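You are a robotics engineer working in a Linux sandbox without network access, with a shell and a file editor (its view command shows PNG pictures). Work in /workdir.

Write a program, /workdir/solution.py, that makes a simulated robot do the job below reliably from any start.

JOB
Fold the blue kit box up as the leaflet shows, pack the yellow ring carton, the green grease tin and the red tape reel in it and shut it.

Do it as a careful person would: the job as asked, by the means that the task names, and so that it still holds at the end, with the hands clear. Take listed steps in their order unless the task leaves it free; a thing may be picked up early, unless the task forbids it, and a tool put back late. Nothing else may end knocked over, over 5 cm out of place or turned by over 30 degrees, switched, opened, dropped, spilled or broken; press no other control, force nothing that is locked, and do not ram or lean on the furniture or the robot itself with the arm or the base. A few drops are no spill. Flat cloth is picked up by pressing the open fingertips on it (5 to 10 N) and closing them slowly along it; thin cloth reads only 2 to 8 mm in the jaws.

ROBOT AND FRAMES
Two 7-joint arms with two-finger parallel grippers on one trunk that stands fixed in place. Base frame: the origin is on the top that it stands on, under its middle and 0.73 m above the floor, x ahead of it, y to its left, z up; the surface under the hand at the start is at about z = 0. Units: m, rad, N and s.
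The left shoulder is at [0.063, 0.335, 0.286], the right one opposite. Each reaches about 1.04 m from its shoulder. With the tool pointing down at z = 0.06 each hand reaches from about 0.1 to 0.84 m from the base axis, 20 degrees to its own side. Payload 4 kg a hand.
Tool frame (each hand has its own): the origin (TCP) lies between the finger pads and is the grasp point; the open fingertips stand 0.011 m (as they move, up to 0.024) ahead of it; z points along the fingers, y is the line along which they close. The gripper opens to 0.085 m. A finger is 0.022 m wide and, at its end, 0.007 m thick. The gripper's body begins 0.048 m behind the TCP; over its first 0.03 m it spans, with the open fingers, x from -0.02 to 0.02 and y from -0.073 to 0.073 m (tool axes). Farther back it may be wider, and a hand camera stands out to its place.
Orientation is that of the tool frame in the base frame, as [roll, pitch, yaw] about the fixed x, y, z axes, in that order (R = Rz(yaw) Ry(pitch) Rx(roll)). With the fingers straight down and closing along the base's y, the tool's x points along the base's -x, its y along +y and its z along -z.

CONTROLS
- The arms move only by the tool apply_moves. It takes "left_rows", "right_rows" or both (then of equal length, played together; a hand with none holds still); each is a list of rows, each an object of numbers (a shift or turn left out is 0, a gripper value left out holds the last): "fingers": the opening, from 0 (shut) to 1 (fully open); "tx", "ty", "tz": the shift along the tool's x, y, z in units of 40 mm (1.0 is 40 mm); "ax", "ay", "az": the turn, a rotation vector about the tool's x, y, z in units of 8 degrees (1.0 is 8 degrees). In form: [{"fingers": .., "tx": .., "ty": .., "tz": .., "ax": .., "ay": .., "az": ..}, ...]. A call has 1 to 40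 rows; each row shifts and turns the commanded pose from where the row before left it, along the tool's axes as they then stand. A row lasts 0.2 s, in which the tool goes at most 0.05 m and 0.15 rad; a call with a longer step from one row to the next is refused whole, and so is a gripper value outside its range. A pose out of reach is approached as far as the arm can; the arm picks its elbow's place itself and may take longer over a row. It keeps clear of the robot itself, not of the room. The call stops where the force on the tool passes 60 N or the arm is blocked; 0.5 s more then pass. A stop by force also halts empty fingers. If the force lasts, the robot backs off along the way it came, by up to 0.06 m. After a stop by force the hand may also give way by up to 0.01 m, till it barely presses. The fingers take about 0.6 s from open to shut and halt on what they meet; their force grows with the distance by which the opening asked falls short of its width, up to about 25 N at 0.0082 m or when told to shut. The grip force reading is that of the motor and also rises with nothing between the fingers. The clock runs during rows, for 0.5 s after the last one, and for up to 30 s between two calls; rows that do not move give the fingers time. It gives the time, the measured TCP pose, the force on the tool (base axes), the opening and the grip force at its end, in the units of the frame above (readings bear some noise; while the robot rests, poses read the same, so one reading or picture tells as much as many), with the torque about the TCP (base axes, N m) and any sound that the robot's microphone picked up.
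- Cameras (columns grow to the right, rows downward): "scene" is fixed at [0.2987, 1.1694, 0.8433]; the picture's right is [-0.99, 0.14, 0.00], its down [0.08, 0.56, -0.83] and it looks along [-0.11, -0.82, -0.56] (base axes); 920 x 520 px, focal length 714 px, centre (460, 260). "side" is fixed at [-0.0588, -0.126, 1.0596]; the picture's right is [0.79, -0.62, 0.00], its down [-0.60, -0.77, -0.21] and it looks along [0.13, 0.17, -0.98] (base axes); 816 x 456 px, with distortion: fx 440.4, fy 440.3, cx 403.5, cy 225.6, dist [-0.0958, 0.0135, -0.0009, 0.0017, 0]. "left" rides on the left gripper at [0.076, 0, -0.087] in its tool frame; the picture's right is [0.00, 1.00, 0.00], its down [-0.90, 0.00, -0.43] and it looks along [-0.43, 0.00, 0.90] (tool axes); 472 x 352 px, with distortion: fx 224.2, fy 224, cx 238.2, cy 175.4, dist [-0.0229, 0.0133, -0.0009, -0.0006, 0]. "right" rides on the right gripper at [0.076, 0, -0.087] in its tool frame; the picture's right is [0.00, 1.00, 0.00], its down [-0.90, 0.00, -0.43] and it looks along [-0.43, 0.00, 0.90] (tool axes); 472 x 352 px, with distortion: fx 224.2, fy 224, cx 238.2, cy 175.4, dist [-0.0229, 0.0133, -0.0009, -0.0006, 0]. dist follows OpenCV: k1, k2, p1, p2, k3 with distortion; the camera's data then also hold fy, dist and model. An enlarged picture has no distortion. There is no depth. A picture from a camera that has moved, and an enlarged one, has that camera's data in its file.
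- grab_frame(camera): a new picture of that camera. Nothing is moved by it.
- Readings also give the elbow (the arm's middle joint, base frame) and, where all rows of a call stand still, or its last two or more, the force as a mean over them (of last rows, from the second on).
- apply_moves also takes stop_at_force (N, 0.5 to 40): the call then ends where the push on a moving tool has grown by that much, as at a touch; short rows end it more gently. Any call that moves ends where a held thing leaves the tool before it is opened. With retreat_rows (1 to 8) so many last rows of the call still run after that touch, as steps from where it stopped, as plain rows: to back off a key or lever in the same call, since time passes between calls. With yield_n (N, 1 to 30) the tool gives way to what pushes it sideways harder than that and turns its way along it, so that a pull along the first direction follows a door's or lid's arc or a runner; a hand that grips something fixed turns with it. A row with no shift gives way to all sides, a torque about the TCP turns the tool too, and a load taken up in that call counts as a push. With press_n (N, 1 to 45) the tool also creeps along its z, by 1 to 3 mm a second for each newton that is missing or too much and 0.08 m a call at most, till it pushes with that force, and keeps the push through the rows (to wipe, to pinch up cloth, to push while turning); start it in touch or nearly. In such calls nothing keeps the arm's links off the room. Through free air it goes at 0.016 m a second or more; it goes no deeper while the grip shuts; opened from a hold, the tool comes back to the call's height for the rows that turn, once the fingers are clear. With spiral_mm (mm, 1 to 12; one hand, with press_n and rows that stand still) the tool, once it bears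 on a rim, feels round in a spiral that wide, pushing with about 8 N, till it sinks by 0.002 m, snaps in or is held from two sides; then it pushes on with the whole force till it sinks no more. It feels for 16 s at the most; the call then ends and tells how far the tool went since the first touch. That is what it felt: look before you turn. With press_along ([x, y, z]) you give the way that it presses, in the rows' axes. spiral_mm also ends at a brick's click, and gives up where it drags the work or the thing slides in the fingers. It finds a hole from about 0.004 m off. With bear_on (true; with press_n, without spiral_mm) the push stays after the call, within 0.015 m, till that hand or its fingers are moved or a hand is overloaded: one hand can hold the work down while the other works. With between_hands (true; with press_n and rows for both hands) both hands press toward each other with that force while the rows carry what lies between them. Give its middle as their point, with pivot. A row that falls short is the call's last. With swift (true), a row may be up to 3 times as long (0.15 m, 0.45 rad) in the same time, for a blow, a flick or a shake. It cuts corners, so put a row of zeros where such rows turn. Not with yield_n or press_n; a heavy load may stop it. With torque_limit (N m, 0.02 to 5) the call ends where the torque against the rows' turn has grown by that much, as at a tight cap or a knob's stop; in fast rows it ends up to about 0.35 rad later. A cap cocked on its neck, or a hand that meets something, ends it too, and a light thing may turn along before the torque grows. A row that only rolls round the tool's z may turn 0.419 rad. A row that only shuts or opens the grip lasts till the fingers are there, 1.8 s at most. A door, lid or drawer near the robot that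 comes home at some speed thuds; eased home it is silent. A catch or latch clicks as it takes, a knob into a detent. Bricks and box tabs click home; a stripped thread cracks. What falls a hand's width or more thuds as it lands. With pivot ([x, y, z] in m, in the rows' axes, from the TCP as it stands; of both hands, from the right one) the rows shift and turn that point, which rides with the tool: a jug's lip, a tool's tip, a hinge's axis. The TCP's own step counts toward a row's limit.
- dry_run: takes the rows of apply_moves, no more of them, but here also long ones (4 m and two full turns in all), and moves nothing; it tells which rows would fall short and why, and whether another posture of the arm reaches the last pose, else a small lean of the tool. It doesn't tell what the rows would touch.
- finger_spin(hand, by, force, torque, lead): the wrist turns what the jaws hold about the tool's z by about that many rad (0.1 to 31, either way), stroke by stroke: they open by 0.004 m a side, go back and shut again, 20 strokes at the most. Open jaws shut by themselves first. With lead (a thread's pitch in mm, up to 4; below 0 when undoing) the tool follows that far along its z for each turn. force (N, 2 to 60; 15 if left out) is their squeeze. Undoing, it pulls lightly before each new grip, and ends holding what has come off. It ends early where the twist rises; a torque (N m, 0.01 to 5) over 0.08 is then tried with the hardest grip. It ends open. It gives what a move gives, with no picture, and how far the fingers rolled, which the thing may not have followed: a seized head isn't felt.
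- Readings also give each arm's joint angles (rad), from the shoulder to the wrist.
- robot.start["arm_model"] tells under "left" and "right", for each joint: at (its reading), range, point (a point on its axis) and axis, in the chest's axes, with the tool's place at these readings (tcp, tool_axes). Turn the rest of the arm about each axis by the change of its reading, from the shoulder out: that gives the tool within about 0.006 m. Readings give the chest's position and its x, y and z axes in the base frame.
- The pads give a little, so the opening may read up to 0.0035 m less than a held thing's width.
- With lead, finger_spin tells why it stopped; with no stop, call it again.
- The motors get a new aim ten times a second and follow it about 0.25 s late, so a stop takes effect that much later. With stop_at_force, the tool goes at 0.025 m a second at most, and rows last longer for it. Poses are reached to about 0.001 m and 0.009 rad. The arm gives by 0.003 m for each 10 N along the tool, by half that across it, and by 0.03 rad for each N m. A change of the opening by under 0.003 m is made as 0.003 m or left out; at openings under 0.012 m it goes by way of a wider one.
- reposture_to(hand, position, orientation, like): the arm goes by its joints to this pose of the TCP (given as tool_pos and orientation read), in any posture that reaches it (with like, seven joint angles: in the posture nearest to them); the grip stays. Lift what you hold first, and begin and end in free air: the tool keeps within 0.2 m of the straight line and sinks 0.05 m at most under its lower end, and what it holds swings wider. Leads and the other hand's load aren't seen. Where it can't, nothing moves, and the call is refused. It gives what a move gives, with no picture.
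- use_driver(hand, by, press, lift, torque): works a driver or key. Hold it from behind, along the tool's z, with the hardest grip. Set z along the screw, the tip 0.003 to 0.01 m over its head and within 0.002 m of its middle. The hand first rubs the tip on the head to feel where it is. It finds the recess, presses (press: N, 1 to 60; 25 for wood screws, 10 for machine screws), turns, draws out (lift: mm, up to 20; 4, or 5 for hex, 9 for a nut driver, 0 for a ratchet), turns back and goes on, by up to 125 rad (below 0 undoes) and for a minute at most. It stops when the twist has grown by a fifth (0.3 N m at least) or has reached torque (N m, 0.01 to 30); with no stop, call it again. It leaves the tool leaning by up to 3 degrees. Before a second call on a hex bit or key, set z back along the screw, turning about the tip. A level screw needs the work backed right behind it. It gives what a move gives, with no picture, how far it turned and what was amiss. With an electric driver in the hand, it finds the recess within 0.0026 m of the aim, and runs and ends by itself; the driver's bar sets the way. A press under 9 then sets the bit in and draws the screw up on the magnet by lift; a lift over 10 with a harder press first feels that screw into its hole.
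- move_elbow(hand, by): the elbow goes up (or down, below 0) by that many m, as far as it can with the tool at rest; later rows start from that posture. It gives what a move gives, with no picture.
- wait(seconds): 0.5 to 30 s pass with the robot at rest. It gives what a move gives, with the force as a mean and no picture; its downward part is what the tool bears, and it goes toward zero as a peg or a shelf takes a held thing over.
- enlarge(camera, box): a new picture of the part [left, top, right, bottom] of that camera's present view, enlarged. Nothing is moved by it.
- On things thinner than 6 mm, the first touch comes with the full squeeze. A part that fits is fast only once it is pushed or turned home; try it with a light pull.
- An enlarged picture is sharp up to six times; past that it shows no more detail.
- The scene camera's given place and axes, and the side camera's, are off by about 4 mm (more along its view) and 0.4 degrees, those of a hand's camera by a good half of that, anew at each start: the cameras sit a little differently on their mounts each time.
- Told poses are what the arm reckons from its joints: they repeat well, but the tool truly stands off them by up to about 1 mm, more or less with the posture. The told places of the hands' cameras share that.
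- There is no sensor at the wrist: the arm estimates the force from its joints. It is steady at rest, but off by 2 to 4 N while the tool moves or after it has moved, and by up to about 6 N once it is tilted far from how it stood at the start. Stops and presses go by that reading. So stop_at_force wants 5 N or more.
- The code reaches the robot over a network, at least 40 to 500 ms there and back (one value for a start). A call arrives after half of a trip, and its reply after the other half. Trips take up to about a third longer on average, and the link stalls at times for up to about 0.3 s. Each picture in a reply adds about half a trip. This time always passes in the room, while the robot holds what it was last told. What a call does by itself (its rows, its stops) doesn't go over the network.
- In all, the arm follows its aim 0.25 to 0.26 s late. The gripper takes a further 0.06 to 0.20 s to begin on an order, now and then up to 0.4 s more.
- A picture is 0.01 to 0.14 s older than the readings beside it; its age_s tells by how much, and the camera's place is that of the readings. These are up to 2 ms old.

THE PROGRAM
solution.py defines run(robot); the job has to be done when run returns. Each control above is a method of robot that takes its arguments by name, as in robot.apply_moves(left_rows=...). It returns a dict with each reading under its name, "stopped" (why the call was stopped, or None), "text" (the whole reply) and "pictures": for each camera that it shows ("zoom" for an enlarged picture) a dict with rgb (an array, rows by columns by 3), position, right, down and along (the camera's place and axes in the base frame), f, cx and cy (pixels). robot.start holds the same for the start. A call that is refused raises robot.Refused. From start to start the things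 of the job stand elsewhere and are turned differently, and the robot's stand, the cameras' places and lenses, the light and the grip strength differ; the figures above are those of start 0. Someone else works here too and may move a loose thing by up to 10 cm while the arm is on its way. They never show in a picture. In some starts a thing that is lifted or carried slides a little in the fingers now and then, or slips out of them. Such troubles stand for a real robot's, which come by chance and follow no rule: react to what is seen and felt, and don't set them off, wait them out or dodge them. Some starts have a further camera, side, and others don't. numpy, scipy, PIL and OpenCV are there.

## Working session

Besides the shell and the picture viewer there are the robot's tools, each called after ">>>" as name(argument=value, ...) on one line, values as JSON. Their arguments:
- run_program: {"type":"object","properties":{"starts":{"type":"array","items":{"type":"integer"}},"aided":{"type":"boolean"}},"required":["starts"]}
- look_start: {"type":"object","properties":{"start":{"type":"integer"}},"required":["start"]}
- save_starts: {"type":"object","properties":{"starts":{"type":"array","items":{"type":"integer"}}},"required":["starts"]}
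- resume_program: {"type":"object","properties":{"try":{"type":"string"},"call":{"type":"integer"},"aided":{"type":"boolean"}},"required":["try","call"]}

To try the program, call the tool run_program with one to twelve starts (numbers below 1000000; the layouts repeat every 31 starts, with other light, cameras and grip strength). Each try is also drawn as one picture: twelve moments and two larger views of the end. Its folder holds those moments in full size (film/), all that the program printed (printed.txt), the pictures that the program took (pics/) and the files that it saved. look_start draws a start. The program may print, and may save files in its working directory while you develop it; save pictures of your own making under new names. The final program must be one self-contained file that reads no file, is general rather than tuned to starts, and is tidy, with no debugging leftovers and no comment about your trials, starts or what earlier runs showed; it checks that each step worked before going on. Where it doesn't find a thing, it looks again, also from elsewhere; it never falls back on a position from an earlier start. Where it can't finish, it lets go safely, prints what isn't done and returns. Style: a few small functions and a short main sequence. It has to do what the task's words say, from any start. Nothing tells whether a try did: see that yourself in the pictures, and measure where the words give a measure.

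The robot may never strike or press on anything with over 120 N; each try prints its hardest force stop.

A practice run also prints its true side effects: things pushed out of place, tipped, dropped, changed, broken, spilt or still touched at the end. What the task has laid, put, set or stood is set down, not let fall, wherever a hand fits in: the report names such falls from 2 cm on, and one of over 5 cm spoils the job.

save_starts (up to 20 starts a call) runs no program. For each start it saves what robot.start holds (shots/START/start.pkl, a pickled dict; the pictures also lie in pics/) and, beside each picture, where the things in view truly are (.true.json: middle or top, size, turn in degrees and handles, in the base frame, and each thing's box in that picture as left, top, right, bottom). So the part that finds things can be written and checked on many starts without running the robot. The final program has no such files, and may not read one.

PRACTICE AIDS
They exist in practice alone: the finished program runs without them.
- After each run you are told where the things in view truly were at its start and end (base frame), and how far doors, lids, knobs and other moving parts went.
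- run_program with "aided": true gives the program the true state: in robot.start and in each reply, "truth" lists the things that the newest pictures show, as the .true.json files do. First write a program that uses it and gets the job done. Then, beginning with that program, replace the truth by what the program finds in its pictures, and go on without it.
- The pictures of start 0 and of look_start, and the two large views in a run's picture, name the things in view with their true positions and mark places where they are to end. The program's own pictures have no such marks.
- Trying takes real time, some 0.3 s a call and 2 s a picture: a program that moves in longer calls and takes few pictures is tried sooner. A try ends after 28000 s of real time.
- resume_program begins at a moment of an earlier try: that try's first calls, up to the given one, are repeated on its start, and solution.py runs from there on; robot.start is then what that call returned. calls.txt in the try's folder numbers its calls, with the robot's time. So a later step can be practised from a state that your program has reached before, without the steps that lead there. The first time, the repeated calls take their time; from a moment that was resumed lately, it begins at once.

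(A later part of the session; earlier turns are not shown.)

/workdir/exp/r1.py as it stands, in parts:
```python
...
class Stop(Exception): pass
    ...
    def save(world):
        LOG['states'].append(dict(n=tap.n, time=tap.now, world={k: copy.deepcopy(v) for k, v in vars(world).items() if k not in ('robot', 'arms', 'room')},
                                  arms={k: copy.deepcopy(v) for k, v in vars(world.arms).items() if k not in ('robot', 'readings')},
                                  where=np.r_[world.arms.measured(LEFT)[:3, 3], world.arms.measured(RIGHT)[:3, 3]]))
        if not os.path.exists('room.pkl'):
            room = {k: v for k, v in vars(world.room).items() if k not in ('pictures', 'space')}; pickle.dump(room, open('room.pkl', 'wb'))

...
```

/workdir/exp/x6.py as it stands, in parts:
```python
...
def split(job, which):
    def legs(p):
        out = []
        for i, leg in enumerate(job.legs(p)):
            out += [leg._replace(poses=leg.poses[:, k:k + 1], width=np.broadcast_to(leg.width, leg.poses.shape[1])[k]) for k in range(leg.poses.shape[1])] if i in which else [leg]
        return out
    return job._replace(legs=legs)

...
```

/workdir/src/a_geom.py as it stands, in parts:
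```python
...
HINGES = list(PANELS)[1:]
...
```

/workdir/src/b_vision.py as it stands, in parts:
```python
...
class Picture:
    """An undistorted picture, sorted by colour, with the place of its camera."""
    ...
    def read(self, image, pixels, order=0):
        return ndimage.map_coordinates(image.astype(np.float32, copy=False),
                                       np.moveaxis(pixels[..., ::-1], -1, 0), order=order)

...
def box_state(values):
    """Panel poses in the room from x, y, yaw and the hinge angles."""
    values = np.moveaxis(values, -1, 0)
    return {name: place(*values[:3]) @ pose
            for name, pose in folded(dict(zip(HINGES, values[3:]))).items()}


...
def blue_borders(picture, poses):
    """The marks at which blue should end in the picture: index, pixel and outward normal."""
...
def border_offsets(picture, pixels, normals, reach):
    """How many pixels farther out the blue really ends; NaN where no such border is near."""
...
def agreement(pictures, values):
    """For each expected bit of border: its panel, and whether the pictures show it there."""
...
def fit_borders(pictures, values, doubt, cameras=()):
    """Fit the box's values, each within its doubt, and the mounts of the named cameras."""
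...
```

```bash
cd /workdir; cat src/e_main.py; cat src/dev.py; cat mk2; cat exp/r1.py
```

```text
# ---------------------------------------------------------------- checking

MOST_YIELD = 24


def fit_box(pictures, values, unsure):
    """The box's values as these pictures show them, and the share of its borders that agree."""
    doubt = np.r_[8, 8, 3, [8 if name in unsure else 4 if angle > 3 else 0.3
                            for name, angle in zip(HINGES, values[3:])]]
    values, _ = fit_borders(pictures, values, doubt)
    for name in unsure:
        angle = scan_hinge(pictures, values, name)
        if angle != values[3 + HINGES.index(name)]:
            values[3 + HINGES.index(name)] = angle
            values, _ = fit_borders(pictures, values, doubt)
    _, found = agreement(pictures, values)
    return values, found.sum() / (len(found) + 15)


def locate_box(world, pictures, unsure=()):
    """Bring the box up to date, searching round about if it is not where it was thought to be."""
    values, share = fit_box(pictures, world.box, unsure)
    if share < 0.6:
        values, share = max((values, share), fit_box(pictures, rough_place(pictures, world.box, 130, 40), unsure),
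                            key=lambda fit: fit[1])
    if share > 0.45:
        world.box = values
    return share > 0.45


def locate_item(world, pictures, name, reach=130):
    """Bring an item up to date from the surest sighting within reach of where it was."""
    pose = world.item_pose(name)
    for seen in sightings(pictures, name):
        distance = length(pose[:2, 3] - seen[:2])
        if distance < reach and (seen.doubt < 4 or distance < 20):
            old_yaw = bearing(pose[0, 0], pose[1, 0])
            pose = place(seen.x, seen.y, old_yaw + wrap(2 * (seen.yaw - old_yaw)) / 2 * (not ITEMS[name].round))
            world.put(name, pose)
            return True
    return False


def look_at(world, points, turn_away=True):
    """Pictures of these points from new places."""
    old = dict(world.arms.pose)

    def worth(tools):
        return sum(30 * in_view(tool, points, 400).mean(-1) - 8 * turn_away * tool[:, :2, 0] @ old[side][:2, 0]
                   for side, tool in tools.items())

    return look_from(world, worth)


def observe(world, expected=(), moved_to=None):
    """See what has become of the box, from other places too if the first look does not tell."""
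    world.expect(dict(expected), moved_to)
    pictures = world.pictures()
    for _ in range(3):
        if locate_box(world, pictures, list(expected)):
            for name in set(world.items) - set(world.packed) - {world.held}:
                locate_item(world, pictures, name)
            return
        pictures = look_at(world, apply(world.frame, box_points(world.angles, 120)))
        world.box = rough_place(pictures + world.pictures(world.fixed_cameras), world.box, 200, 50)
    raise Trouble("the box is not to be seen")


def still_there(world, frame):
    if not locate_box(world, world.pictures()):
        raise Trouble("the box is not where it was")
    distance, angle = apart(np.reshape(frame, (4, 4)), world.frame)
    if distance > 15 or angle > 5:
        raise Trouble("the box has moved")


def item_still_there(world, name):
    if not locate_item(world, world.pictures([HANDS[world.worker]]), name, 18):
        raise Trouble(f"the {name} is not where it was")


def push_on(world, role, via, way, force, stiffness):
    """Go by these shifts in the box's frame, then on along way until the hand meets this force.

    Returns how far along way the hand was sent, and how far of that it gave way."""
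    arms, side, axes = world.arms, world.worker * role, world.frame[:3, :3]
    start, depth, way = arms.pose[side], force / stiffness, axes @ way
    world.idle_force = arms.reading(side, "ft_force")
    steps = [Step({side: shift(*axes @ point) @ start}, {}, 6) for point in via]
    for tries_left in range(5, -1, -1):
        arms.play(steps + [Step({side: shift(*axes @ via[-1] + depth * way) @ start}, {}, 6)] * 2)
        steps, met = [], (world.idle_force - arms.reading(side, "ft_force")) @ way
        yielded = (arms.pose[side] - arms.measured(side))[:3, 3] @ way
        if met > (0.9 if tries_left else 0.6) * force or yielded > MOST_YIELD - 2:
            return depth, yielded
        depth += np.clip((force - met) * yielded / met, 1.5, MOST_YIELD - yielded) if met > 5 else 4
    raise Trouble("the card gives no resistance")


def bear_down(world, role, force):
    push_on(world, role, [(0, 0, CARD - NEAR)], (0, 0, -1), force, 5.5)


def catch_edge(world, hinge, choice):
    """Run the pad along the table against a flat panel's edge, which also shows where that is.

    An arm that pushes toward its own shoulder tends to rise, so it is aimed a little down."""
    out, on_table = np.array([cos(hinge[2]), sin(hinge[2]), 0]), np.array([0, 0, -NEAR - 1.8])
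    reach = (inverse(world.frame) @ (world.arms.pose[world.worker] - shoulder(world.worker)))[:2, 3]
    way = (0, 0, -max(0.2 * reach @ out[:2] / length(reach), -0.05)) - out
    depth, yielded = push_on(world, WORKER, [on_table, on_table - NEAR * out], way, PEEL.force, 2.4)
    beyond = np.clip(depth - yielded - 1, -5, 10)
    world.expect({}, world.frame @ shift(*-beyond * out))
    choice.squeeze, choice.sink = depth - beyond, 1.8 - depth * way[Z]


def note_give(world, choice):
    """How far the card has pushed the worker up, so that the next legs can make up for it."""
    arms = world.arms
    choice.sink = np.clip((arms.measured(world.worker) - arms.pose[world.worker])[Z, 3], 0, 10)


def edge_is_held(world, hinge):
    push = world.arms.reading(world.worker, "ft_force") - world.idle_force
    if push @ world.frame[:3, :3] @ (cos(hinge[2]), sin(hinge[2]), 0) < 3.5:
        raise Trouble("the edge has slipped off the pad")


def gently(world):
    if world.arms.reading(-world.worker, "ft_force")[Z] > 20:
        raise Trouble("the lid does not go down")


def in_fingers(world, name):
    return -5.5 < world.arms.opening(world.worker) - ITEMS[name].width < 4


def take_hold(world, name):
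    if not in_fingers(world, name):
        raise Trouble(f"the {name} is not in the fingers")
    world.held = name


def put_down(world, name, pose, packing):
    take_hold(world, name)
    world.held = None
    world.packed += [name] * packing
    world.put(name, world.frame @ pose)


def item_in_place(world, name):
    pictures = world.pictures()
    locate_box(world, pictures)
    if not locate_item(world, pictures, name, 30):
        world.packed = [other for other in world.packed if other != name]
        raise Trouble(f"the {name} is not where it was put")


# ---------------------------------------------------------------- doing the work

CONTENT, MOVING, PATIENCE = 22, 8, 8


def perform(world, job, choice):
    """Go through a job's legs. After each check they are laid out anew by what it showed."""
    arms, side = world.arms, int(choice.side[0, 0])
    world.worker = side
    world.tries[job.name] += 1
    travel(world, *starts(world, job, choice))
    legs, steps = job.legs(choice), []
    for index in range(len(legs)):
        leg = legs[index]
        if isinstance(leg, Leg) and leg.speed is not FREE_WAY:
            hand, poses = side * leg.role, world.frame @ leg.poses[0]
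            steps += [Step({hand: pose}, {hand: width}, leg.speed)
                      for pose, width in zip(poses, np.broadcast_to(leg.width, len(poses)))]
            steps += steps[-1:] * round(leg.pause / ROW_TIME)
            continue
        arms.play(steps, carrying=bool(world.held))
        steps = []
        if isinstance(leg, Leg):
            travel(world, {side * leg.role: world.frame @ leg.poses[0, 0]}, {})
        else:
            leg(world)
            choice.frame = world.frame[None, None]
            legs = job.legs(choice)


def arrange(world, jobs):
    """One of the jobs and a way to do it, after moving the box or an item where that is needed."""
    for effort in (1, 1, 2, 2, 3, 3, 4, 4):
        options = [(job, plan(world, job, effort=effort)) for job in jobs]
        if not any(choice and choice.cost < CONTENT for _, choice in options):
            options += [(job, plan(world, job, moving=True, effort=effort + 1)) for job in jobs]
        options = [(job, choice) for job, choice in options if choice]
        if not options:
            continue
        job, choice = min(options, key=lambda option: option[1].cost + MOVING * hasattr(option[1], "dx"))
        if choice.in_the_way:
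            first = aside_job(world, choice.in_the_way[0], np.array([world.frame, choice.frame[0, 0]]))
        elif hasattr(choice, "dx"):
            first = carry_job(world, choice)
        else:
            return job, choice
        way = plan(world, first, effort=effort + 1)
        if way and not way.in_the_way:
            perform(world, first, way)
    raise Trouble(f"no way was found to {jobs[0].name}")


def back_off(world):
    """After trouble: let go of the card, take both hands up, the worker first, and look afresh."""
    arms = world.arms
    if world.held and not in_fingers(world, world.held):
        world.held = None
    for side in (world.worker, -world.worker):
        pose, width = arms.pose[side], arms.width[side]
        if side == world.worker and not world.held:
            width = min(max(width, arms.opening(side)) + 8, OPEN)
        arms.play([Step({}, {side: width}, FAST)] * 2
                  + [Step({side: shift(z=max(0, HOVER + 10 - pose[2, 3])) @ pose}, {}, 15)])
    observe(world)


def next_jobs(world):
    """The jobs that may come next in the leaflet's order, going by how the box now stands."""
    angles = world.angles
    if world.held:
        return [aside_job(world, world.held, world.frame[None])]
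    if min(angles[name] for name in ROLLED) < 75:
        return ([flap_job(world, name) for name in SIDES if angles[name] < 80]
                or [ear_job(world, name) for name in EARS if angles[name] < 72] or [front_job(world)])
    if angles["back wall"] < 18:
        return ([flap_job(world, name) for name in WINGS if angles[name] < 75]
                or [flap_job(world, "lid flap") if angles["lid flap"] < 35 else lift_job(world)])
    return ([pack_job(world, name) for name in ITEMS if name not in world.packed][:1]
            or ([close_job(world)] if angles["lid"] < 80 else []))


def run(robot):
    world = World(robot)
    survey(world)
    while jobs := next_jobs(world):
        if max(world.tries.values(), default=0) >= PATIENCE:
            print("Gave up; not done:", jobs[0].name, "and all that follows it.")
            return
        try:
            perform(world, *arrange(world, jobs))
        except Trouble as trouble:
            print("Trouble:", str(trouble)[:110])
            world.tries["get past trouble"] += 1
            back_off(world)


# ================================================================ development only
import pickle, time, os
np.set_printoptions(precision=1, suppress=True, linewidth=200)


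class Tap:
    """Wraps the robot: keeps the truth, and the pictures with their readings."""
    def __init__(self, robot):
        self.r, self.start, self.Refused = robot, robot.start, robot.Refused
        self.truth, self.n, self.shots, self.now = {}, 0, [], 0
        self.note(robot.start)

    def note(self, reply):
        self.now = reply.get('time', self.now)
        for t in reply.get('truth') or []:
            self.truth[t['name'].replace('blue kit box ', '')] = dict(t, at=self.now)
        return reply

    def __getattr__(self, name):
        def call(**k):
            self.n += 1
            return self.note(getattr(self.r, name)(**k))
        return call
#!/bin/sh
cd /workdir; cat src/a_geom.py src/b_vision.py src/c_motion.py $(ls src/d_*.py src/e_*.py 2>/dev/null) src/dev.py "$@" > solution.py
import glob, copy
OVERRIDE, LIMIT, UNTIL, TALK = True, 3, None, False
ORIGINAL = False
class Stop(Exception): pass
LOG = {'pics': [], 'looks': [], 'states': []}
short = lambda n: ''.join(w[0] for w in n.split())


def truth_box(tap, values, since):
    v = values.copy(); fresh = []
    b = tap.truth.get('blue kit box')
    if b and b['at'] >= since:
        v[:3] = b['centre'][0] * 1000, b['centre'][1] * 1000, values[2] + wrap(b['yaw'] - values[2]); fresh += [0, 1, 2]
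    for i, n in enumerate(HINGES):
        t = tap.truth.get(n)
        if t and t['at'] >= since: v[3 + i] = t['now']; fresh.append(3 + i)
    return v, fresh


def dump():
    pickle.dump(LOG, open('log.pkl', 'wb'))


def instrument(tap):
    G = globals()
    picture0, locate0, item0, perform0, arrange0 = World.picture, locate_box, locate_item, perform, arrange

    def picture(self, camera, reply=None):
        first = reply is not None
        reply = reply or self.robot.grab_frame(camera=camera)
        pic = picture0(self, camera, reply)
        pic.index, pic.time = len(LOG['pics']), tap.now
        LOG['pics'].append(dict(camera=camera, first=first, balls=pic.robot_balls, mount=self.mounts[camera], time=tap.now,
                                data={k: v for k, v in reply['pictures'][camera].items() if k != 'rgb'}))
        return pic
    World.picture = picture

    settle0 = Arms.settle
    def settle(self):
        d = [length(1000 * self.reading(s, "elbow") - elbow_place(joints(self.pose[s], s), s)) for s in HANDS]
        m = [apart(self.pose[s], self.measured(s)) for s in HANDS]
        LOG.setdefault('drift', []).append((tap.n, d, m))
        if max(d) > 110 or np.max(m) > 8: print(f' (drift {max(d):.0f} short {np.max(m):.0f} @{tap.n})', end='')
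        settle0(self)
    Arms.settle = settle

    def locate(world, pictures, unsure=()):
        prior = world.box.copy()
        ok = locate0(world, pictures, unsure)
        true, fresh = truth_box(tap, world.box, pictures[0].time - 0.01)
        LOG['looks'].append(dict(kind='box', pics=[p.index for p in pictures], prior=prior, unsure=list(unsure), fit=world.box.copy(), ok=ok, true=true, fresh=fresh, job=LOG.get('job')))
        names = ['x', 'y', 'yaw'] + [short(n) for n in HINGES]
        err = true - world.box
        bad = [f'{names[i]} {world.box[i]:.0f}/{true[i]:.0f}' for i in fresh if abs(err[i]) > (2.5 if i < 2 else 1.5 if i == 2 else 7)]
        if (bad or not ok) and TALK: print('    !', '' if ok else 'LOST', ', '.join(bad))
        if unsure: print(' >', ' '.join(f'{short(n)}={true[3 + HINGES.index(n)]:.0f}' for n in unsure if n in list(unsure)[:1] or not n.endswith('ear')), f'mv{length(true[:2] - prior[:2]):.0f}', f'clicks {world.arms.clicks}' * ('front wall' in unsure), end='')
        if OVERRIDE and fresh:
            if abs(err[:2]).max() > 3 or abs(err[2]) > 1.5: world.box[:3] = true[:3]
            world.box[3:] = np.where(abs(err[3:]) > 7, true[3:], world.box[3:])
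            return True
        return ok
    G['locate_box'] = locate

    def locate_it(world, pictures, name, reach=130):
        prior = world.item_pose(name)
        ok = item0(world, pictures, name, reach)
        t = tap.truth.get(ITEMS[name].colour + ' ' + name); t = t if t and t['at'] >= pictures[0].time - 0.01 else None
        LOG['looks'].append(dict(kind='item', name=name, pics=[p.index for p in pictures], prior=prior, reach=reach, fit=world.item_pose(name), ok=ok, true=t, packed=name in world.packed, box=world.box.copy()))
        if t:
            true = place(t['centre'][0] * 1000, t['centre'][1] * 1000, t['yaw']); d = length(true[:2, 3] - world.item_pose(name)[:2, 3])
            if TALK and (d > (3 if reach < 100 else 12) or not ok and reach < 100): print('    !', name, 'seen' if ok else 'unseen', f'off {d:.0f}', end='; ')
            if OVERRIDE and reach < 100 and (d > 3 or not ok) and length(true[:2, 3] - prior[:2, 3]) < reach:
                old = spot_of(prior)[2]; world.put(name, place(*true[:2, 3], old + wrap(2 * (t['yaw'] - old)) / 2 * (not ITEMS[name].round))); return True
        return ok
    G['locate_item'] = locate_it

    def perf(world, job, c):
        LOG['job'] = job.name; save(world)
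        if world.tries[job.name] >= (5 if job.name.startswith('move') else LIMIT) or UNTIL and job.name.startswith(UNTIL): print('STOP before', job.name, [int(a) for a in world.box[3:]]); raise Stop
        print(f"[{tap.n} {tap.now:.0f}s] {job.name.replace('fold the ', '').replace('the ', '')} {'RL'[int(c.side[0, 0]) > 0]}{c.cost:.0f}/{c.slack:.0f}", end='')
        LOG.setdefault('choices', []).append((tap.n, tap.now, job.name, {k: float(v[0, 0]) for k, v in vars(c).items() if np.shape(v) == (1, 1)}, world.box.copy()))
        try: perform0(world, job, c)
        except Trouble as e: print(' ', end=''); raise
        finally: dump()
        print()
    G['perform'] = perf

    def save(world):
        LOG['states'].append(dict(n=tap.n, time=tap.now, world={k: copy.deepcopy(v) for k, v in vars(world).items() if k not in ('robot', 'arms', 'room')},
                                  arms={k: copy.deepcopy(v) for k, v in vars(world.arms).items() if k not in ('robot', 'readings')},
                                  where=np.r_[world.arms.measured(LEFT)[:3, 3], world.arms.measured(RIGHT)[:3, 3]]))
        if not os.path.exists('room.pkl'):
            room = {k: v for k, v in vars(world.room).items() if k not in ('pictures', 'space')}; pickle.dump(room, open('room.pkl', 'wb'))

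    def arr(world, *a, **k):
        save(world); return arrange0(world, *a, **k)
    G['arrange'] = arr


def load_room(folder):
    room = Room.__new__(Room); vars(room).update(pickle.load(open(folder + '/room.pkl', 'rb')))
    room.space = signed_distance(np.arange(0, 800, room.STEP) < room.heights[..., None], room.STEP)
    return room


def restore(tap):
    if 'left_tool_pos' not in tap.start: tap.start = dict(tap.start, **tap.wait(seconds=0.5))
    tap.start.setdefault('pictures', {})
    world = World(tap); where = np.r_[world.arms.measured(LEFT)[:3, 3], world.arms.measured(RIGHT)[:3, 3]]
    for f in sorted(glob.glob('/workdir/runs/*/log.pkl'))[::-1]:
        if 'from' in pickle.load(open(f, 'rb')) and ORIGINAL: continue
        for s in pickle.load(open(f, 'rb'))['states']:
            if abs(s['time'] - tap.start['time']) < 30 and abs(s['where'] - where).max() < 1.5:
                vars(world).update(s['world']); world.tries = Counter(); vars(world.arms).update(s['arms']); world.room = load_room(os.path.dirname(f)); tap.n = s['n']; LOG['from'] = (os.path.dirname(f).split('/')[-1], s['n'])
                return world
    raise Exception('no state')


run0 = run


def run(robot):
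    tap = Tap(robot); instrument(tap)
    if robot.start.get('time', 1) > 0:
        world = restore(tap); G = globals(); G['World'] = lambda r: world; G['survey'] = lambda w: None
    try: run0(tap)
    except Stop: pass
    finally: dump(); print(f'end {tap.now:.0f}s cpu {time.process_time():.0f}')
```

```bash
cd /workdir; for f in exp/x0.py exp/x6.py exp/y2.py exp/x5.py ch.py t4.py; do echo "### $f"; cat $f; done
```

```text
### exp/x0.py
def peek(world, names, waits=(0,), tag='', zoom=False):
    tap = world.robot; s = ''; a = world.arms
    for t in waits:
        if t: tap.wait(seconds=t)
        tap.grab_frame(camera=HANDS[world.worker])
        if any(tap.truth[n]['at'] < tap.now for n in names): tap.grab_frame(camera=HANDS[-world.worker])
        s += ' '.join(f"{short(n)}={tap.truth[n]['now']:.0f}" for n in names) + ' | '
    B = inverse(world.frame); b = tap.truth['blue kit box']
    d = apply(B, np.array([b['centre']]) * 1000)[0, :2]
    s += f'box {d.round()} {wrap(b["yaw"] - world.box[2]):.0f}'
    for side in (world.worker, -world.worker):
        s += f' F{(B[:3, :3] @ a.reading(side, "ft_force")).round().astype(int)}e{(B[:3, :3] @ (a.measured(side) - a.pose[side])[:3, 3]).round().astype(int)}'
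    print(f'\n  {tag}', s, end='')

def with_peeks(job, at):
    def legs(p):
        out = []
        for i, leg in enumerate(job.legs(p)): out += [leg] + ([partial(at[i], tag=i)] if i in at else [])
        return out
    return job._replace(legs=legs)

def chosen(**k):
    c = one(SimpleNamespace(**k)); c.cost = c.slack = 0; return c
### exp/x6.py
def verbose():
    G = globals(); play0 = Arms.play; push0 = push_on
    def push(world, role, via, way, force, stiffness):
        a = world.arms; s = world.worker * role; R = world.frame[:3, :3]
        def play(self, steps, carrying=False):
            try: play0(self, steps, carrying)
            finally: print(f' F{(R.T @ (a.reading(s, "ft_force") - world.idle_force)).round().astype(int)}e{(R.T @ (a.measured(s) - a.pose[s])[:3, 3]).round(1)}', end='')
        Arms.play = play; print('\n  push', role, end='')
        try: return push0(world, role, via, way, force, stiffness)
        finally: Arms.play = play0
    G['push_on'] = push

def split(job, which):
    def legs(p):
        out = []
        for i, leg in enumerate(job.legs(p)):
            out += [leg._replace(poses=leg.poses[:, k:k + 1], width=np.broadcast_to(leg.width, leg.poses.shape[1])[k]) for k in range(leg.poses.shape[1])] if i in which else [leg]
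        return out
    return job._replace(legs=legs)

def logged(folder, n):
    L = pickle.load(open(f'/workdir/runs/{folder}/log.pkl', 'rb'))
    k = [c for c in L['choices'] if c[0] == n][0]; return k[2], chosen(**{a: b for a, b in k[3].items() if a not in ('cost', 'slack')})

def padpeek(name):
    def f(world, tag):
        peek(world, [name], tag=tag); a = world.arms; s = world.worker; o = a.opening(s)
        P = apply(inverse(world.frame @ place(*PANELS[name].hinge)) @ a.measured(s), np.array([(x, y * o / 2, tip(o)) for x in (-11, 11) for y in (-1, 1)]))
        P = P[P[:, 0] > P[:, 0].mean()]; print(f' pad {P[P[:, 2].argmin()]}', end='')
    return f
### exp/y2.py
# trace of the front job
ORIGINAL = True
def run0(robot):
    world = World(robot); a = world.arms; tap = world.robot
    name, c = logged(*LOG['from']); c.frame = world.frame[None, None]; c.sink = np.full((1, 1), 1.8)
    job = front_job(world); legs0 = job.legs; hinge = PANELS['front wall'].hinge
    if REPLAN: c = plan(world, job, effort=2)
    def look(world, tag):
        s = world.worker; tap.grab_frame(camera=HANDS[s])
        if any(tap.truth[n]['at'] < tap.now for n in ROLLED): tap.grab_frame(camera=HANDS[-s])
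        b = tap.truth['blue kit box']; H = place(b['centre'][0] * 1000, b['centre'][1] * 1000, b['yaw']) @ place(*hinge); o = a.opening(s); T = inverse(H) @ a.measured(s)
        P = apply(T, np.array([(0, y * o / 2, tip(o)) for y in (-1, 1)])); P = P[np.argsort(-P[:, 0])]
        f = H[:3, :3].T @ (a.reading(s, 'ft_force') - world.idle_force)
        print(f'\n{tag} ' + ','.join(f"{tap.truth[n]['now']:.0f}" for n in ROLLED) + f' o{P[0, 0]:.0f},{P[0, 2]:.0f} i{P[1, 0]:.0f},{P[1, 2]:.0f} F{f[0]:.0f},{f[2]:.0f} k{a.clicks}', end='')
    def legs(p):
        out = []
        for i, leg in enumerate(legs0(p)):
            if isinstance(leg, Leg) and leg.role == WORKER and i in SPLIT:
                w = np.broadcast_to(leg.width, leg.poses.shape[1])
                for k in range(leg.poses.shape[1]): out += [leg._replace(poses=leg.poses[:, k:k + 1], width=w[k]), partial(look, tag=f'{i}.{k}')]
            else: out += [leg] + [partial(look, tag=i)] * (i in PEEK)
        return out
    try: perform(world, job._replace(legs=legs), c)
    except Trouble as e: print(e)
REPLAN = False; SPLIT = (16, 18); PEEK = (8, 10, 11, 12, 13, 15, 19, 20, 21, 22, 24, 26, 27, 28, 29, 34, 36)
### exp/x5.py
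def split(job, which):
    def legs(p):
        out = []
        for i, leg in enumerate(job.legs(p)):
            out += [leg._replace(poses=leg.poses[:, k:k + 1], width=np.broadcast_to(leg.width, leg.poses.shape[1])[k]) for k in range(leg.poses.shape[1])] if i in which else [leg]
        return out
    return job._replace(legs=legs)
def run0(robot):
    world = World(robot); tap = world.robot; G = globals(); p0 = perform
    def perf(world, job, c):
        if job.name.startswith('shut'):
            f = partial(peek, names=['back wall', 'lid', 'lid flap'])
            job = with_peeks(split(job, (17, 18)), {i: f for i in (16, 18, 20, 22, 24, 26, 27, 28, 30, 31, 34)})
            p0(world, job, c); print(world.arms.measured(LEFT)[2,3]); raise Stop
        p0(world, job, c)
    G['perform'] = perf
    perf(world, *arrange(world, next_jobs(world)))
### ch.py
import pickle,sys
for f in sys.argv[2:]:
    L=pickle.load(open(f'runs/{f}/log.pkl','rb'))
    for n,t,name,c,box in L.get('choices',[]):
        if any(k in name for k in sys.argv[1].split(',')): print(f[4:],n,name[5:],box[:3].round().astype(int).tolist(),' '.join(f'{k}={v:.0f}' for k,v in c.items() if not k.endswith('-1') or 'shut' in name))
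### t4.py
# offline run of the planner on a layout, with perfect sight
import sys,os,glob
os.environ['OMP_NUM_THREADS']=os.environ['OPENBLAS_NUM_THREADS']='1'
exec(''.join(open(f).read() for f in sorted(glob.glob('src/[a-e]_*.py'))+['src/dev.py']))
from fake import Fake
from layouts import things
def make(n):
    f=Fake(n,globals()); w=World(f); T=things(n); b=T['blue kit box']
    w.box[:3]=b['centre'][0]*1000,b['centre'][1]*1000,b['yaw']
    for k,it in ITEMS.items():
        t=T.get(it.colour+' '+k) or {'centre':[-.0,-.55],'yaw':0}; w.items[k]=(t['centre'][0]*1000,t['centre'][1]*1000,t['yaw'])
    seen=[w.picture(c,f.start) for c in w.mounts]
    l=T.get('leaflet') or {'centre':{10:[-.30,.2],26:[-.34,-.2]}[n],'yaw':90}
    L=place(l['centre'][0]*1000,l['centre'][1]*1000,l['yaw'])
    global from_above
    real=from_above; of=Room.find_table
    def find(s):
        global from_above
        of(s)
        if n not in (10,26):
            q=apply(inverse(s.frame@L*1 if False else s.frame),L[None,:3,3])[0]
        from_above=lambda pics,c,P:~((abs(apply(inverse(L),P)[...,:2])<(225,108)).all(-1))
    Room.find_table=find; w.room=Room(seen,w.frame,w.items.values()); Room.find_table=of; from_above=real
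    w.arms.get_ready(); return f,w
def observe(world,expected=(),moved_to=None): world.expect(dict(expected),moved_to)
def still_there(world,frame): pass
def item_still_there(world,name): pass
def item_in_place(world,name): pass
def bear_down(world,role,force): pass
def catch_edge(world,hinge,choice): pass
def note_give(world,choice): pass
def gently(world): pass
def edge_is_held(world,hinge): pass
def take_hold(world,name): world.held=name
op=perform
def perform(world,job,c):
    t=world.robot.t; op(world,job,c)
    short=''.join(x[0] for x in job.name.split()[2:]) if job.name.startswith('fold') else job.name.split()[0]
    out.append(f"{short}:{'RL'[int(c.side[0,0])>0]}{c.cost:.0f}/{c.slack:.0f}"+(f"{world.box[:3].round().astype(int).tolist()}" if short=='move' else ''))
    if V: print('  ',out[-1],f'{world.robot.t-t:.0f}s',{k:round(float(v[0,0]),1) for k,v in vars(c).items() if np.shape(v)==(1,1)})
V='-v' in sys.argv
if __name__=='__main__':
  for n in [int(a) for a in sys.argv[1:] if a!='-v']:
    f,w=make(n); out=[]; t0=time.process_time()
    try:
        for _ in range(30):
            jobs=next_jobs(w)
            if not jobs: break
            perform(w,*arrange(w,jobs))
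    except Trouble as e: out.append('TROUBLE '+str(e))
    except ValueError as e:
        if V: raise
        out.append('ERR '+str(e)[:40])
    print(n,f'sim {f.t:.0f} cpu {time.process_time()-t0:.0f}',' '.join(out),flush=True)
```

```bash
cd /workdir; ls -d runs/0{55,56,57,58,63,64,65,66,67,68,69,80,88}* | tr '\n' ' '; echo; du -sh runs; df -h . | tail -1; python - <<'E'
import pickle,glob,collections
for f in sorted(glob.glob('runs/*/log.pkl')):
    try: L=pickle.load(open(f,'rb'))
    except Exception as e: print(f,'ERR',e); continue
    n=len([l for l in L['looks'] if l['kind']=='box'])
    if n>=8: print(f[5:-8],'from' in L,len(L['pics']),len(glob.glob(f[:-7]+'pics/*.png')),n,L['looks'][-1].get('job'), end=' | ')
E
ls runs/088_start3/ runs/088_start3/pics | head -40; cat runs/088_start3/printed.txt
```

```text
runs/055_start12 runs/055_start15 runs/055_start3 runs/056_start12 runs/057_start12 runs/058_start12 runs/058_start3 runs/058_start4 runs/058_start8 runs/063_start8 runs/064_start8 runs/065_start8 runs/066_start3 runs/066_start4 runs/066_start6 runs/066_start9 runs/067_start4 runs/068_start9 runs/069_start0 runs/069_start11 runs/069_start14 runs/069_start15 runs/069_start17 runs/069_start5 runs/080_start11 runs/080_start14 runs/080_start15 runs/080_start5 runs/088_start11 runs/088_start14 runs/088_start2 runs/088_start3 runs/088_start5 runs/088_start6 
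1.3G	runs
/dev/vda        252G  2.9G   79G   4% /
055_start12 False 138 138 62 None | 055_start15 False 147 147 66 None | 058_start12 False 30 30 8 None | 058_start4 False 58 58 22 None | 058_start8 False 101 101 42 shut the lid | 066_start3 False 58 58 22 None | 066_start9 False 78 78 32 None | 068_start9 False 16 17 8 None | 069_start11 False 47 47 16 None | 069_start5 False 74 74 30 None | 080_start5 False 30 42 8 None | 088_start11 False 74 74 29 None | 088_start14 False 70 70 28 None | 088_start2 False 71 71 28 None | 088_start3 False 80 80 33 None | 088_start6 False 59 59 22 None | runs/088_start3/:
calls.txt
film
film.png
log.pkl
pics
printed.txt
room.pkl
solution.py

runs/088_start3/pics:
000_left.json
000_left.png
000_right.json
000_right.png
000_scene.json
000_scene.png
000_side.json
000_side.png
009_left.json
009_left.png
010_right.json
010_right.png
011_scene.json
011_scene.png
012_side.json
012_side.png
020_left.json
020_left.png
021_right.json
021_right.png
030_left.json
030_left.png
031_right.json
031_right.png
032_scene.json
032_scene.png
033_side.json
033_side.png
040_left.json
[27 41s] left side L5/14 > ls=84 mv1 
[44 77s] right side R11/-1 > rs=87 mv1 
[61 111s] right back ear R1/6 > rbe=90 rs=87 mv2 
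[73 140s] left front ear L1/15 > lfe=88 ls=85 mv1 
[85 169s] left back ear R2/15 > lbe=88 ls=85 mv1 
[97 199s] right front ear L6/1 > rfe=88 rs=87 mv1 
[109 229s] move box R1/17
[117 250s] front wall L1/10 > fw=89 wt=91 iw=88 mv2 clicks 2
[140 304s] left lid wing R3/2 > llw=88 mv3 
[161 348s] right lid wing R3/3 > rlw=94 mv4 
[183 393s] lid flap R3/14 > lf=48 mv2 
[201 426s] raise lid R1/15 > bw=15 l=7 mv1 
[214 455s] raise lid R1/15 Trouble: the box has moved
Trouble: no way was found to pack the ring carton
Trouble: no way was found to pack the ring carton
Trouble: no way was found to pack the ring carton
Trouble: no way was found to pack the ring carton
Trouble: no way was found to pack the ring carton
Trouble: no way was found to pack the ring carton
Trouble: no way was found to pack the ring carton
Gave up; not done: pack the ring carton and all that follows it.
end 698s cpu 302
```

```bash
cd /workdir; cat > vlog.py <<'E'
# offline access to logged pictures and looks
import sys,os,glob,pickle
os.environ['OMP_NUM_THREADS']=os.environ['OPENBLAS_NUM_THREADS']='1'
exec(''.join(open(f).read() for f in sorted(glob.glob('/workdir/src/[a-e]_*.py'))+['/workdir/src/dev.py']))
cv2.setNumThreads(1)
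from PIL import Image
short = lambda n: ''.join(w[0] for w in n.split())
NAMES=['x','y','yaw']+[short(n) for n in HINGES]
class Log:
    def __init__(s,folder):
        s.folder='/workdir/runs/'+folder; s.L=pickle.load(open(s.folder+'/log.pkl','rb'))
        files=sorted(glob.glob(s.folder+'/pics/*.png'),key=lambda f:(int(os.path.basename(f).split('_')[0]),f)); first=[f for f in files if os.path.basename(f).startswith('000_')]; rest=[f for f in files if f not in first]
        s.files=[]
        for p in s.L['pics']:
            if p['first']: s.files.append(s.folder+f"/pics/000_{p['camera']}.png")
            else:
                while not rest[0].endswith(p['camera']+'.png'): rest.pop(0)
                s.files.append(rest.pop(0))
        s.looks=s.L['looks']
    def rgb(s,i): return np.array(Image.open(s.files[i]).convert('RGB'))
    def pic(s,i):
        p=s.L['pics'][i]; P=Picture(p['camera'],dict(p['data'],rgb=s.rgb(i)),p['mount'],p['balls']); P.file=s.files[i]
        d=p['data']; lens=np.eye(3); lens[:2,:2],lens[:2,2]=np.diag(P.focal),P.centre
        P.rgb=cv2.undistort(s.rgb(i),lens,np.array(d.get('dist',np.zeros(5)),float)); return P
RUNS=['055_start12','055_start15','058_start4','058_start8','066_start3','066_start9','069_start11','069_start5','088_start11','088_start14','088_start2','088_start3','088_start6']
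def draw(P,values,k=3,crop=True):
    im=cv2.resize(P.rgb,None,fx=k,fy=k,interpolation=cv2.INTER_CUBIC)
    marks,px,nr=blue_borders(P,box_state(values)); ok=abs(border_offsets(P,px,nr,2))<1.5
    for p,o in zip(px,ok): cv2.circle(im,tuple(((p+.5)*k).astype(int)),2,(0,255,0) if o else (255,0,0),-1)
    return im
E
cat > v1.py <<'E'
from vlog import *
for r in sys.argv[1:]:
    G=Log(r)
    for i,l in enumerate(G.looks):
        if l['kind']!='box' : continue
        pics=[G.pic(j) for j in l['pics']]
        pan,found=agreement(pics,l['true'])
        print(r,i,l['pics'],len(l['fresh']),[int(a) for a in l['true'][3:]],[short(n) for n in l['unsure']],found.sum(),len(found),f'{found.mean():.2f}')
E
python v1.py 058_start8 088_start3 2>&1 | cut -c1-170
```

```text
058_start8 0 [14, 15] 14 [0, 0, 0, 0, 0, 0, 0, 0, 0, 0, 0, 0, 0, 0] [] 263 439 0.60
058_start8 1 [16, 17] 14 [0, 0, 0, 0, 0, 0, 83, -30, -30, 0, 0, 0, 0, 0] ['ls', 'lfe', 'lbe'] 161 393 0.41
058_start8 5 [18, 19] 13 [0, 0, 0, 0, 0, 0, 83, -30, -30, 0, 0, 0, 0, 0] [] 148 520 0.28
058_start8 6 [20, 21] 13 [0, 0, 0, 0, 0, 0, 82, -30, -30, 0, 0, 0, 0, 0] [] 339 684 0.50
058_start8 10 [22, 23] 14 [0, 0, 0, 0, 0, 0, 82, -30, -30, 0, 0, 0, 0, 0] [] 358 506 0.71
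058_start8 11 [24, 25] 14 [0, 0, 0, 0, 0, 0, 82, -30, -30, 0, 84, -34, -34, 0] ['rs', 'rfe', 'rbe'] 214 465 0.46
058_start8 15 [26, 27] 14 [0, 0, 0, 0, 0, 0, 82, -30, -30, 0, 84, -34, -34, 0] [] 132 344 0.38
058_start8 16 [28, 29] 14 [0, 0, 0, 0, 0, 0, 82, -30, -30, 0, 85, 89, -33, 0] ['rfe', 'rs'] 130 346 0.38
058_start8 20 [30, 31] 14 [0, 0, 0, 0, 0, 0, 82, -30, -30, 0, 85, 89, -33, 0] [] 228 473 0.48
058_start8 21 [32, 33] 14 [0, 0, 0, 0, 0, 0, 83, -30, 88, 0, 85, 89, -33, 0] ['lbe', 'ls'] 228 492 0.46
058_start8 25 [34, 35] 14 [0, 0, 0, 0, 0, 0, 83, -30, 88, 0, 85, 89, -33, 0] [] 168 349 0.48
058_start8 26 [36, 37] 14 [0, 0, 0, 0, 0, 0, 83, -30, 88, 0, 85, 89, 89, 0] ['rbe', 'rs'] 184 367 0.50
058_start8 30 [38, 39] 14 [0, 0, 0, 0, 0, 0, 83, -30, 88, 0, 85, 89, 89, 0] [] 256 581 0.44
058_start8 31 [40, 41] 14 [0, 0, 0, 0, 0, 0, 83, -30, 88, 0, 85, 89, 89, 0] [] 253 588 0.43
058_start8 35 [42, 43] 14 [0, 0, 0, 0, 0, 0, 83, -30, 88, 0, 85, 89, 89, 0] [] 94 348 0.27
058_start8 36 [44, 45] 14 [0, 0, 0, 0, 0, 0, 84, 88, 88, 0, 85, 89, 88, 0] ['lfe', 'ls'] 131 341 0.38
058_start8 40 [46, 47] 14 [0, 0, 0, 0, 0, 0, 84, 88, 88, 0, 85, 89, 88, 0] [] 166 346 0.48
058_start8 41 [48, 49] 14 [0, 0, 0, 0, 0, 0, 83, 88, 88, 0, 85, 89, 88, 0] ['fw', 'wt', 'iw'] 207 414 0.50
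058_start8 45 [50, 51] 14 [0, 0, 0, 0, 0, 0, 83, 88, 88, 0, 85, 89, 88, 0] [] 162 329 0.49
058_start8 46 [52, 53] 14 [89, 79, 99, 0, 0, 0, 88, 89, 88, 0, 88, 89, 88, 0] ['fw', 'wt', 'iw'] 143 313 0.46
058_start8 50 [54, 55] 14 [92, 79, 99, 0, 0, 0, 88, 89, 88, 0, 88, 91, 88, 0] [] 255 268 0.95
058_start8 51 [56, 57] 14 [92, 79, 99, 0, 0, 0, 88, 89, 88, 93, 88, 91, 88, 0] ['llw'] 83 295 0.28
058_start8 55 [58, 59] 15 [89, 79, 99, 0, 0, 0, 88, 89, 88, 93, 88, 89, 88, 0] [] 96 291 0.33
058_start8 56 [60, 61] 13 [89, 79, 99, 0, 0, 0, 87, 89, 88, 93, 91, 89, 88, 0] [] 248 599 0.41
058_start8 60 [62, 63] 15 [92, 79, 99, 0, 0, 0, 88, 89, 88, 93, 91, 89, 88, 0] [] 206 247 0.83
058_start8 61 [64, 65] 15 [92, 79, 99, 0, 0, 0, 88, 89, 88, 93, 91, 89, 88, 89] ['rlw'] 103 281 0.37
058_start8 65 [66, 67] 15 [92, 79, 99, 0, 0, 0, 88, 89, 88, 93, 91, 91, 88, 89] [] 188 357 0.53
058_start8 66 [68, 69] 15 [92, 79, 99, 0, 0, 44, 88, 89, 88, 93, 91, 91, 88, 89] ['lf'] 122 318 0.38
058_start8 70 [70, 71] 15 [89, 79, 99, 0, 0, 40, 88, 89, 88, 93, 91, 89, 88, 95] [] 113 288 0.39
058_start8 71 [72, 73] 14 [89, 79, 99, 0, 0, 40, 88, 89, 87, 93, 91, 89, 88, 95] [] 214 486 0.44
058_start8 75 [74, 75] 14 [89, 79, 99, 0, 0, 44, 88, 89, 89, 93, 91, 89, 89, 89] [] 93 374 0.25
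058_start8 76 [76, 77] 14 [89, 79, 99, 41, 0, 47, 88, 89, 89, 93, 91, 89, 90, 89] ['bw', 'l'] 86 384 0.22
058_start8 81 [79, 80] 14 [89, 79, 99, 27, 0, 47, 88, 89, 88, 89, 91, 89, 88, 89] [] 136 404 0.34
058_start8 82 [81, 82] 14 [89, 79, 99, 27, 0, 47, 88, 89, 88, 94, 91, 89, 88, 94] [] 180 439 0.41
058_start8 85 [84, 85] 14 [89, 79, 99, 27, 0, 44, 88, 89, 88, 93, 91, 89, 88, 94] [] 55 237 0.23
058_start8 86 [86, 87] 14 [89, 79, 99, 27, 0, 44, 88, 89, 88, 93, 91, 89, 88, 93] [] 73 237 0.31
058_start8 89 [89, 90] 14 [89, 79, 99, 27, 0, 44, 88, 89, 88, 94, 91, 89, 88, 89] [] 90 221 0.41
058_start8 90 [91, 92] 14 [89, 79, 99, 27, 0, 44, 88, 89, 88, 94, 91, 89, 88, 89] [] 96 228 0.42
058_start8 92 [93, 94] 14 [89, 79, 99, 27, 0, 47, 88, 89, 88, 93, 93, 91, 88, 93] [] 179 541 0.33
058_start8 93 [95, 96] 14 [89, 79, 99, 26, 0, 47, 88, 89, 88, 93, 93, 91, 88, 89] [] 150 560 0.27
058_start8 94 [97, 98] 14 [89, 79, 99, 26, 0, 47, 88, 89, 89, 93, 91, 89, 88, 89] [] 144 275 0.52
058_start8 95 [99, 100] 14 [89, 93, 85, 85, 83, 84, 88, 89, 89, 92, 95, 89, 89, 90] [] 136 217 0.63
088_start3 0 [14, 15] 13 [0, 0, 0, 0, 0, 0, 0, 0, 0, 0, 0, 0, 0, 0] [] 246 318 0.77
088_start3 1 [16, 17] 13 [0, 0, 0, 0, 0, 0, 84, -32, -32, 0, 0, 0, 0, 0] ['ls', 'lfe', 'lbe'] 216 291 0.74
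088_start3 5 [18, 19] 14 [0, 0, 0, 0, 0, 0, 84, -32, -32, 0, 0, 0, 0, 0] [] 412 556 0.74
088_start3 6 [20, 21] 14 [0, 0, 0, 0, 0, 0, 84, -32, -32, 0, 86, -38, -38, 0] ['rs', 'rfe', 'rbe'] 263 548 0.48
088_start3 10 [22, 23] 14 [0, 0, 0, 0, 0, 0, 84, -32, -32, 0, 86, -38, -38, 0] [] 236 446 0.53
088_start3 11 [24, 25] 14 [0, 0, 0, 0, 0, 0, 84, -32, -32, 0, 86, -37, 90, 0] ['rbe', 'rs'] 236 456 0.52
088_start3 15 [26, 27] 13 [0, 0, 0, 0, 0, 0, 84, -32, -32, 0, 86, -37, 90, 0] [] 197 390 0.51
088_start3 16 [28, 29] 14 [0, 0, 0, 0, 0, 0, 84, 88, -32, 0, 86, -37, 90, 0] ['lfe', 'ls'] 200 406 0.49
088_start3 20 [30, 31] 14 [0, 0, 0, 0, 0, 0, 84, 88, -32, 0, 86, -37, 90, 0] [] 181 358 0.51
088_start3 21 [32, 33] 14 [0, 0, 0, 0, 0, 0, 84, 88, 88, 0, 86, -37, 90, 0] ['lbe', 'ls'] 211 388 0.54
088_start3 25 [34, 35] 14 [0, 0, 0, 0, 0, 0, 84, 89, 88, 0, 86, -37, 90, 0] [] 174 326 0.53
088_start3 26 [36, 37] 14 [0, 0, 0, 0, 0, 0, 84, 89, 88, 0, 87, 88, 90, 0] ['rfe', 'rs'] 202 333 0.61
088_start3 30 [38, 39] 14 [0, 0, 0, 0, 0, 0, 84, 88, 88, 0, 87, 88, 90, 0] [] 233 503 0.46
088_start3 31 [40, 41] 13 [0, 0, 0, 0, 0, 0, 82, 88, 88, 0, 87, 88, 90, 0] [] 225 485 0.46
088_start3 35 [42, 43] 14 [0, 0, 0, 0, 0, 0, 82, 88, 88, 0, 87, 88, 90, 0] [] 279 463 0.60
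088_start3 36 [44, 45] 14 [89, 91, 87, 0, 0, 0, 89, 89, 88, 0, 89, 89, 90, 0] ['fw', 'wt', 'iw'] 137 305 0.45
088_start3 40 [46, 47] 14 [91, 91, 87, 0, 0, 0, 89, 89, 88, 0, 89, 90, 90, 0] [] 238 422 0.56
088_start3 41 [48, 49] 14 [91, 91, 87, 0, 0, 0, 89, 89, 88, 88, 89, 90, 90, 1] ['llw'] 223 429 0.52
088_start3 45 [50, 51] 14 [91, 91, 87, 0, 0, 0, 89, 89, 88, 88, 89, 90, 90, 1] [] 287 403 0.71
088_start3 46 [52, 53] 14 [91, 91, 87, 0, 0, 0, 89, 89, 87, 88, 89, 90, 90, 94] ['rlw'] 161 483 0.33
088_start3 50 [54, 55] 14 [91, 91, 87, 0, 0, 0, 89, 89, 87, 88, 89, 90, 90, 94] [] 133 317 0.42
088_start3 51 [56, 57] 14 [91, 91, 87, 0, 0, 47, 89, 89, 87, 88, 89, 90, 90, 94] ['lf'] 80 285 0.28
088_start3 55 [58, 59] 14 [89, 91, 87, 0, 0, 47, 89, 89, 87, 88, 89, 89, 90, 94] [] 95 298 0.32
088_start3 56 [60, 61] 14 [89, 91, 87, 15, 7, 49, 89, 89, 87, 88, 89, 89, 89, 96] ['bw', 'l'] 99 354 0.28
088_start3 60 [62, 63] 14 [89, 91, 87, 15, 6, 49, 89, 89, 87, 88, 89, 89, 90, 96] [] 36 275 0.13
088_start3 61 [64, 65] 14 [89, 91, 87, 19, 10, 48, 89, 89, 87, 86, 89, 89, 90, 99] [] 7 270 0.03
088_start3 65 [66, 67] 14 [89, 91, 87, 19, 10, 48, 89, 89, 87, 86, 89, 89, 89, 99] [] 8 266 0.03
088_start3 69 [68, 69] 14 [89, 91, 87, 19, 10, 48, 89, 89, 87, 86, 89, 89, 89, 99] [] 9 261 0.03
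088_start3 73 [70, 71] 14 [89, 91, 87, 19, 10, 48, 89, 89, 87, 86, 89, 89, 89, 99] [] 11 256 0.04
088_start3 77 [72, 73] 14 [89, 91, 87, 19, 10, 48, 89, 89, 87, 86, 89, 89, 89, 99] [] 11 256 0.04
088_start3 81 [74, 75] 14 [89, 91, 87, 19, 10, 48, 89, 89, 87, 86, 89, 89, 89, 99] [] 9 256 0.04
088_start3 85 [76, 77] 14 [89, 91, 87, 19, 10, 48, 89, 89, 87, 86, 89, 89, 89, 99] [] 9 256 0.04
088_start3 89 [78, 79] 14 [89, 91, 87, 19, 10, 48, 89, 89, 87, 86, 89, 89, 89, 99] [] 8 256 0.03
```

```bash
cd /workdir; cat > v2.py <<'E'
from vlog import *
G=Log(sys.argv[1]); ims=[]
for i in sys.argv[3:]:
    l=G.looks[int(i)]; pics=[G.pic(j) for j in l['pics']]
    v=l['true']
    if sys.argv[2]=='fit':
        v,_=fit_borders(pics,v,np.r_[3,3,1,np.full(14,2.)])
        print((v-l['true']).round(1), agreement(pics,v)[1].mean())
    print(l['true'][:3])
    ims.append(np.hstack([draw(P,v,2) for P in pics]))
Image.fromarray(np.vstack(ims)).save('v/a.png')
E
python v2.py 058_start8 fit 16 61
```

```text
[-0.5  0.2 -0.2 -0.2 -0.1  0.  -1.8  1.3  0.   0.3  1.2 -0.4 -0.1  2.9  1.  -1.5  0.1] 0.5097493036211699
[342. 195. 129.]
[ 0.7 -0.2 -0.5  0.   0.   0.  -0.2  0.2 -0.4  1.   0.   0.   0.8  0.   0.   0.   2.6] 0.545774647887324
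[516. 526. 159.]
```

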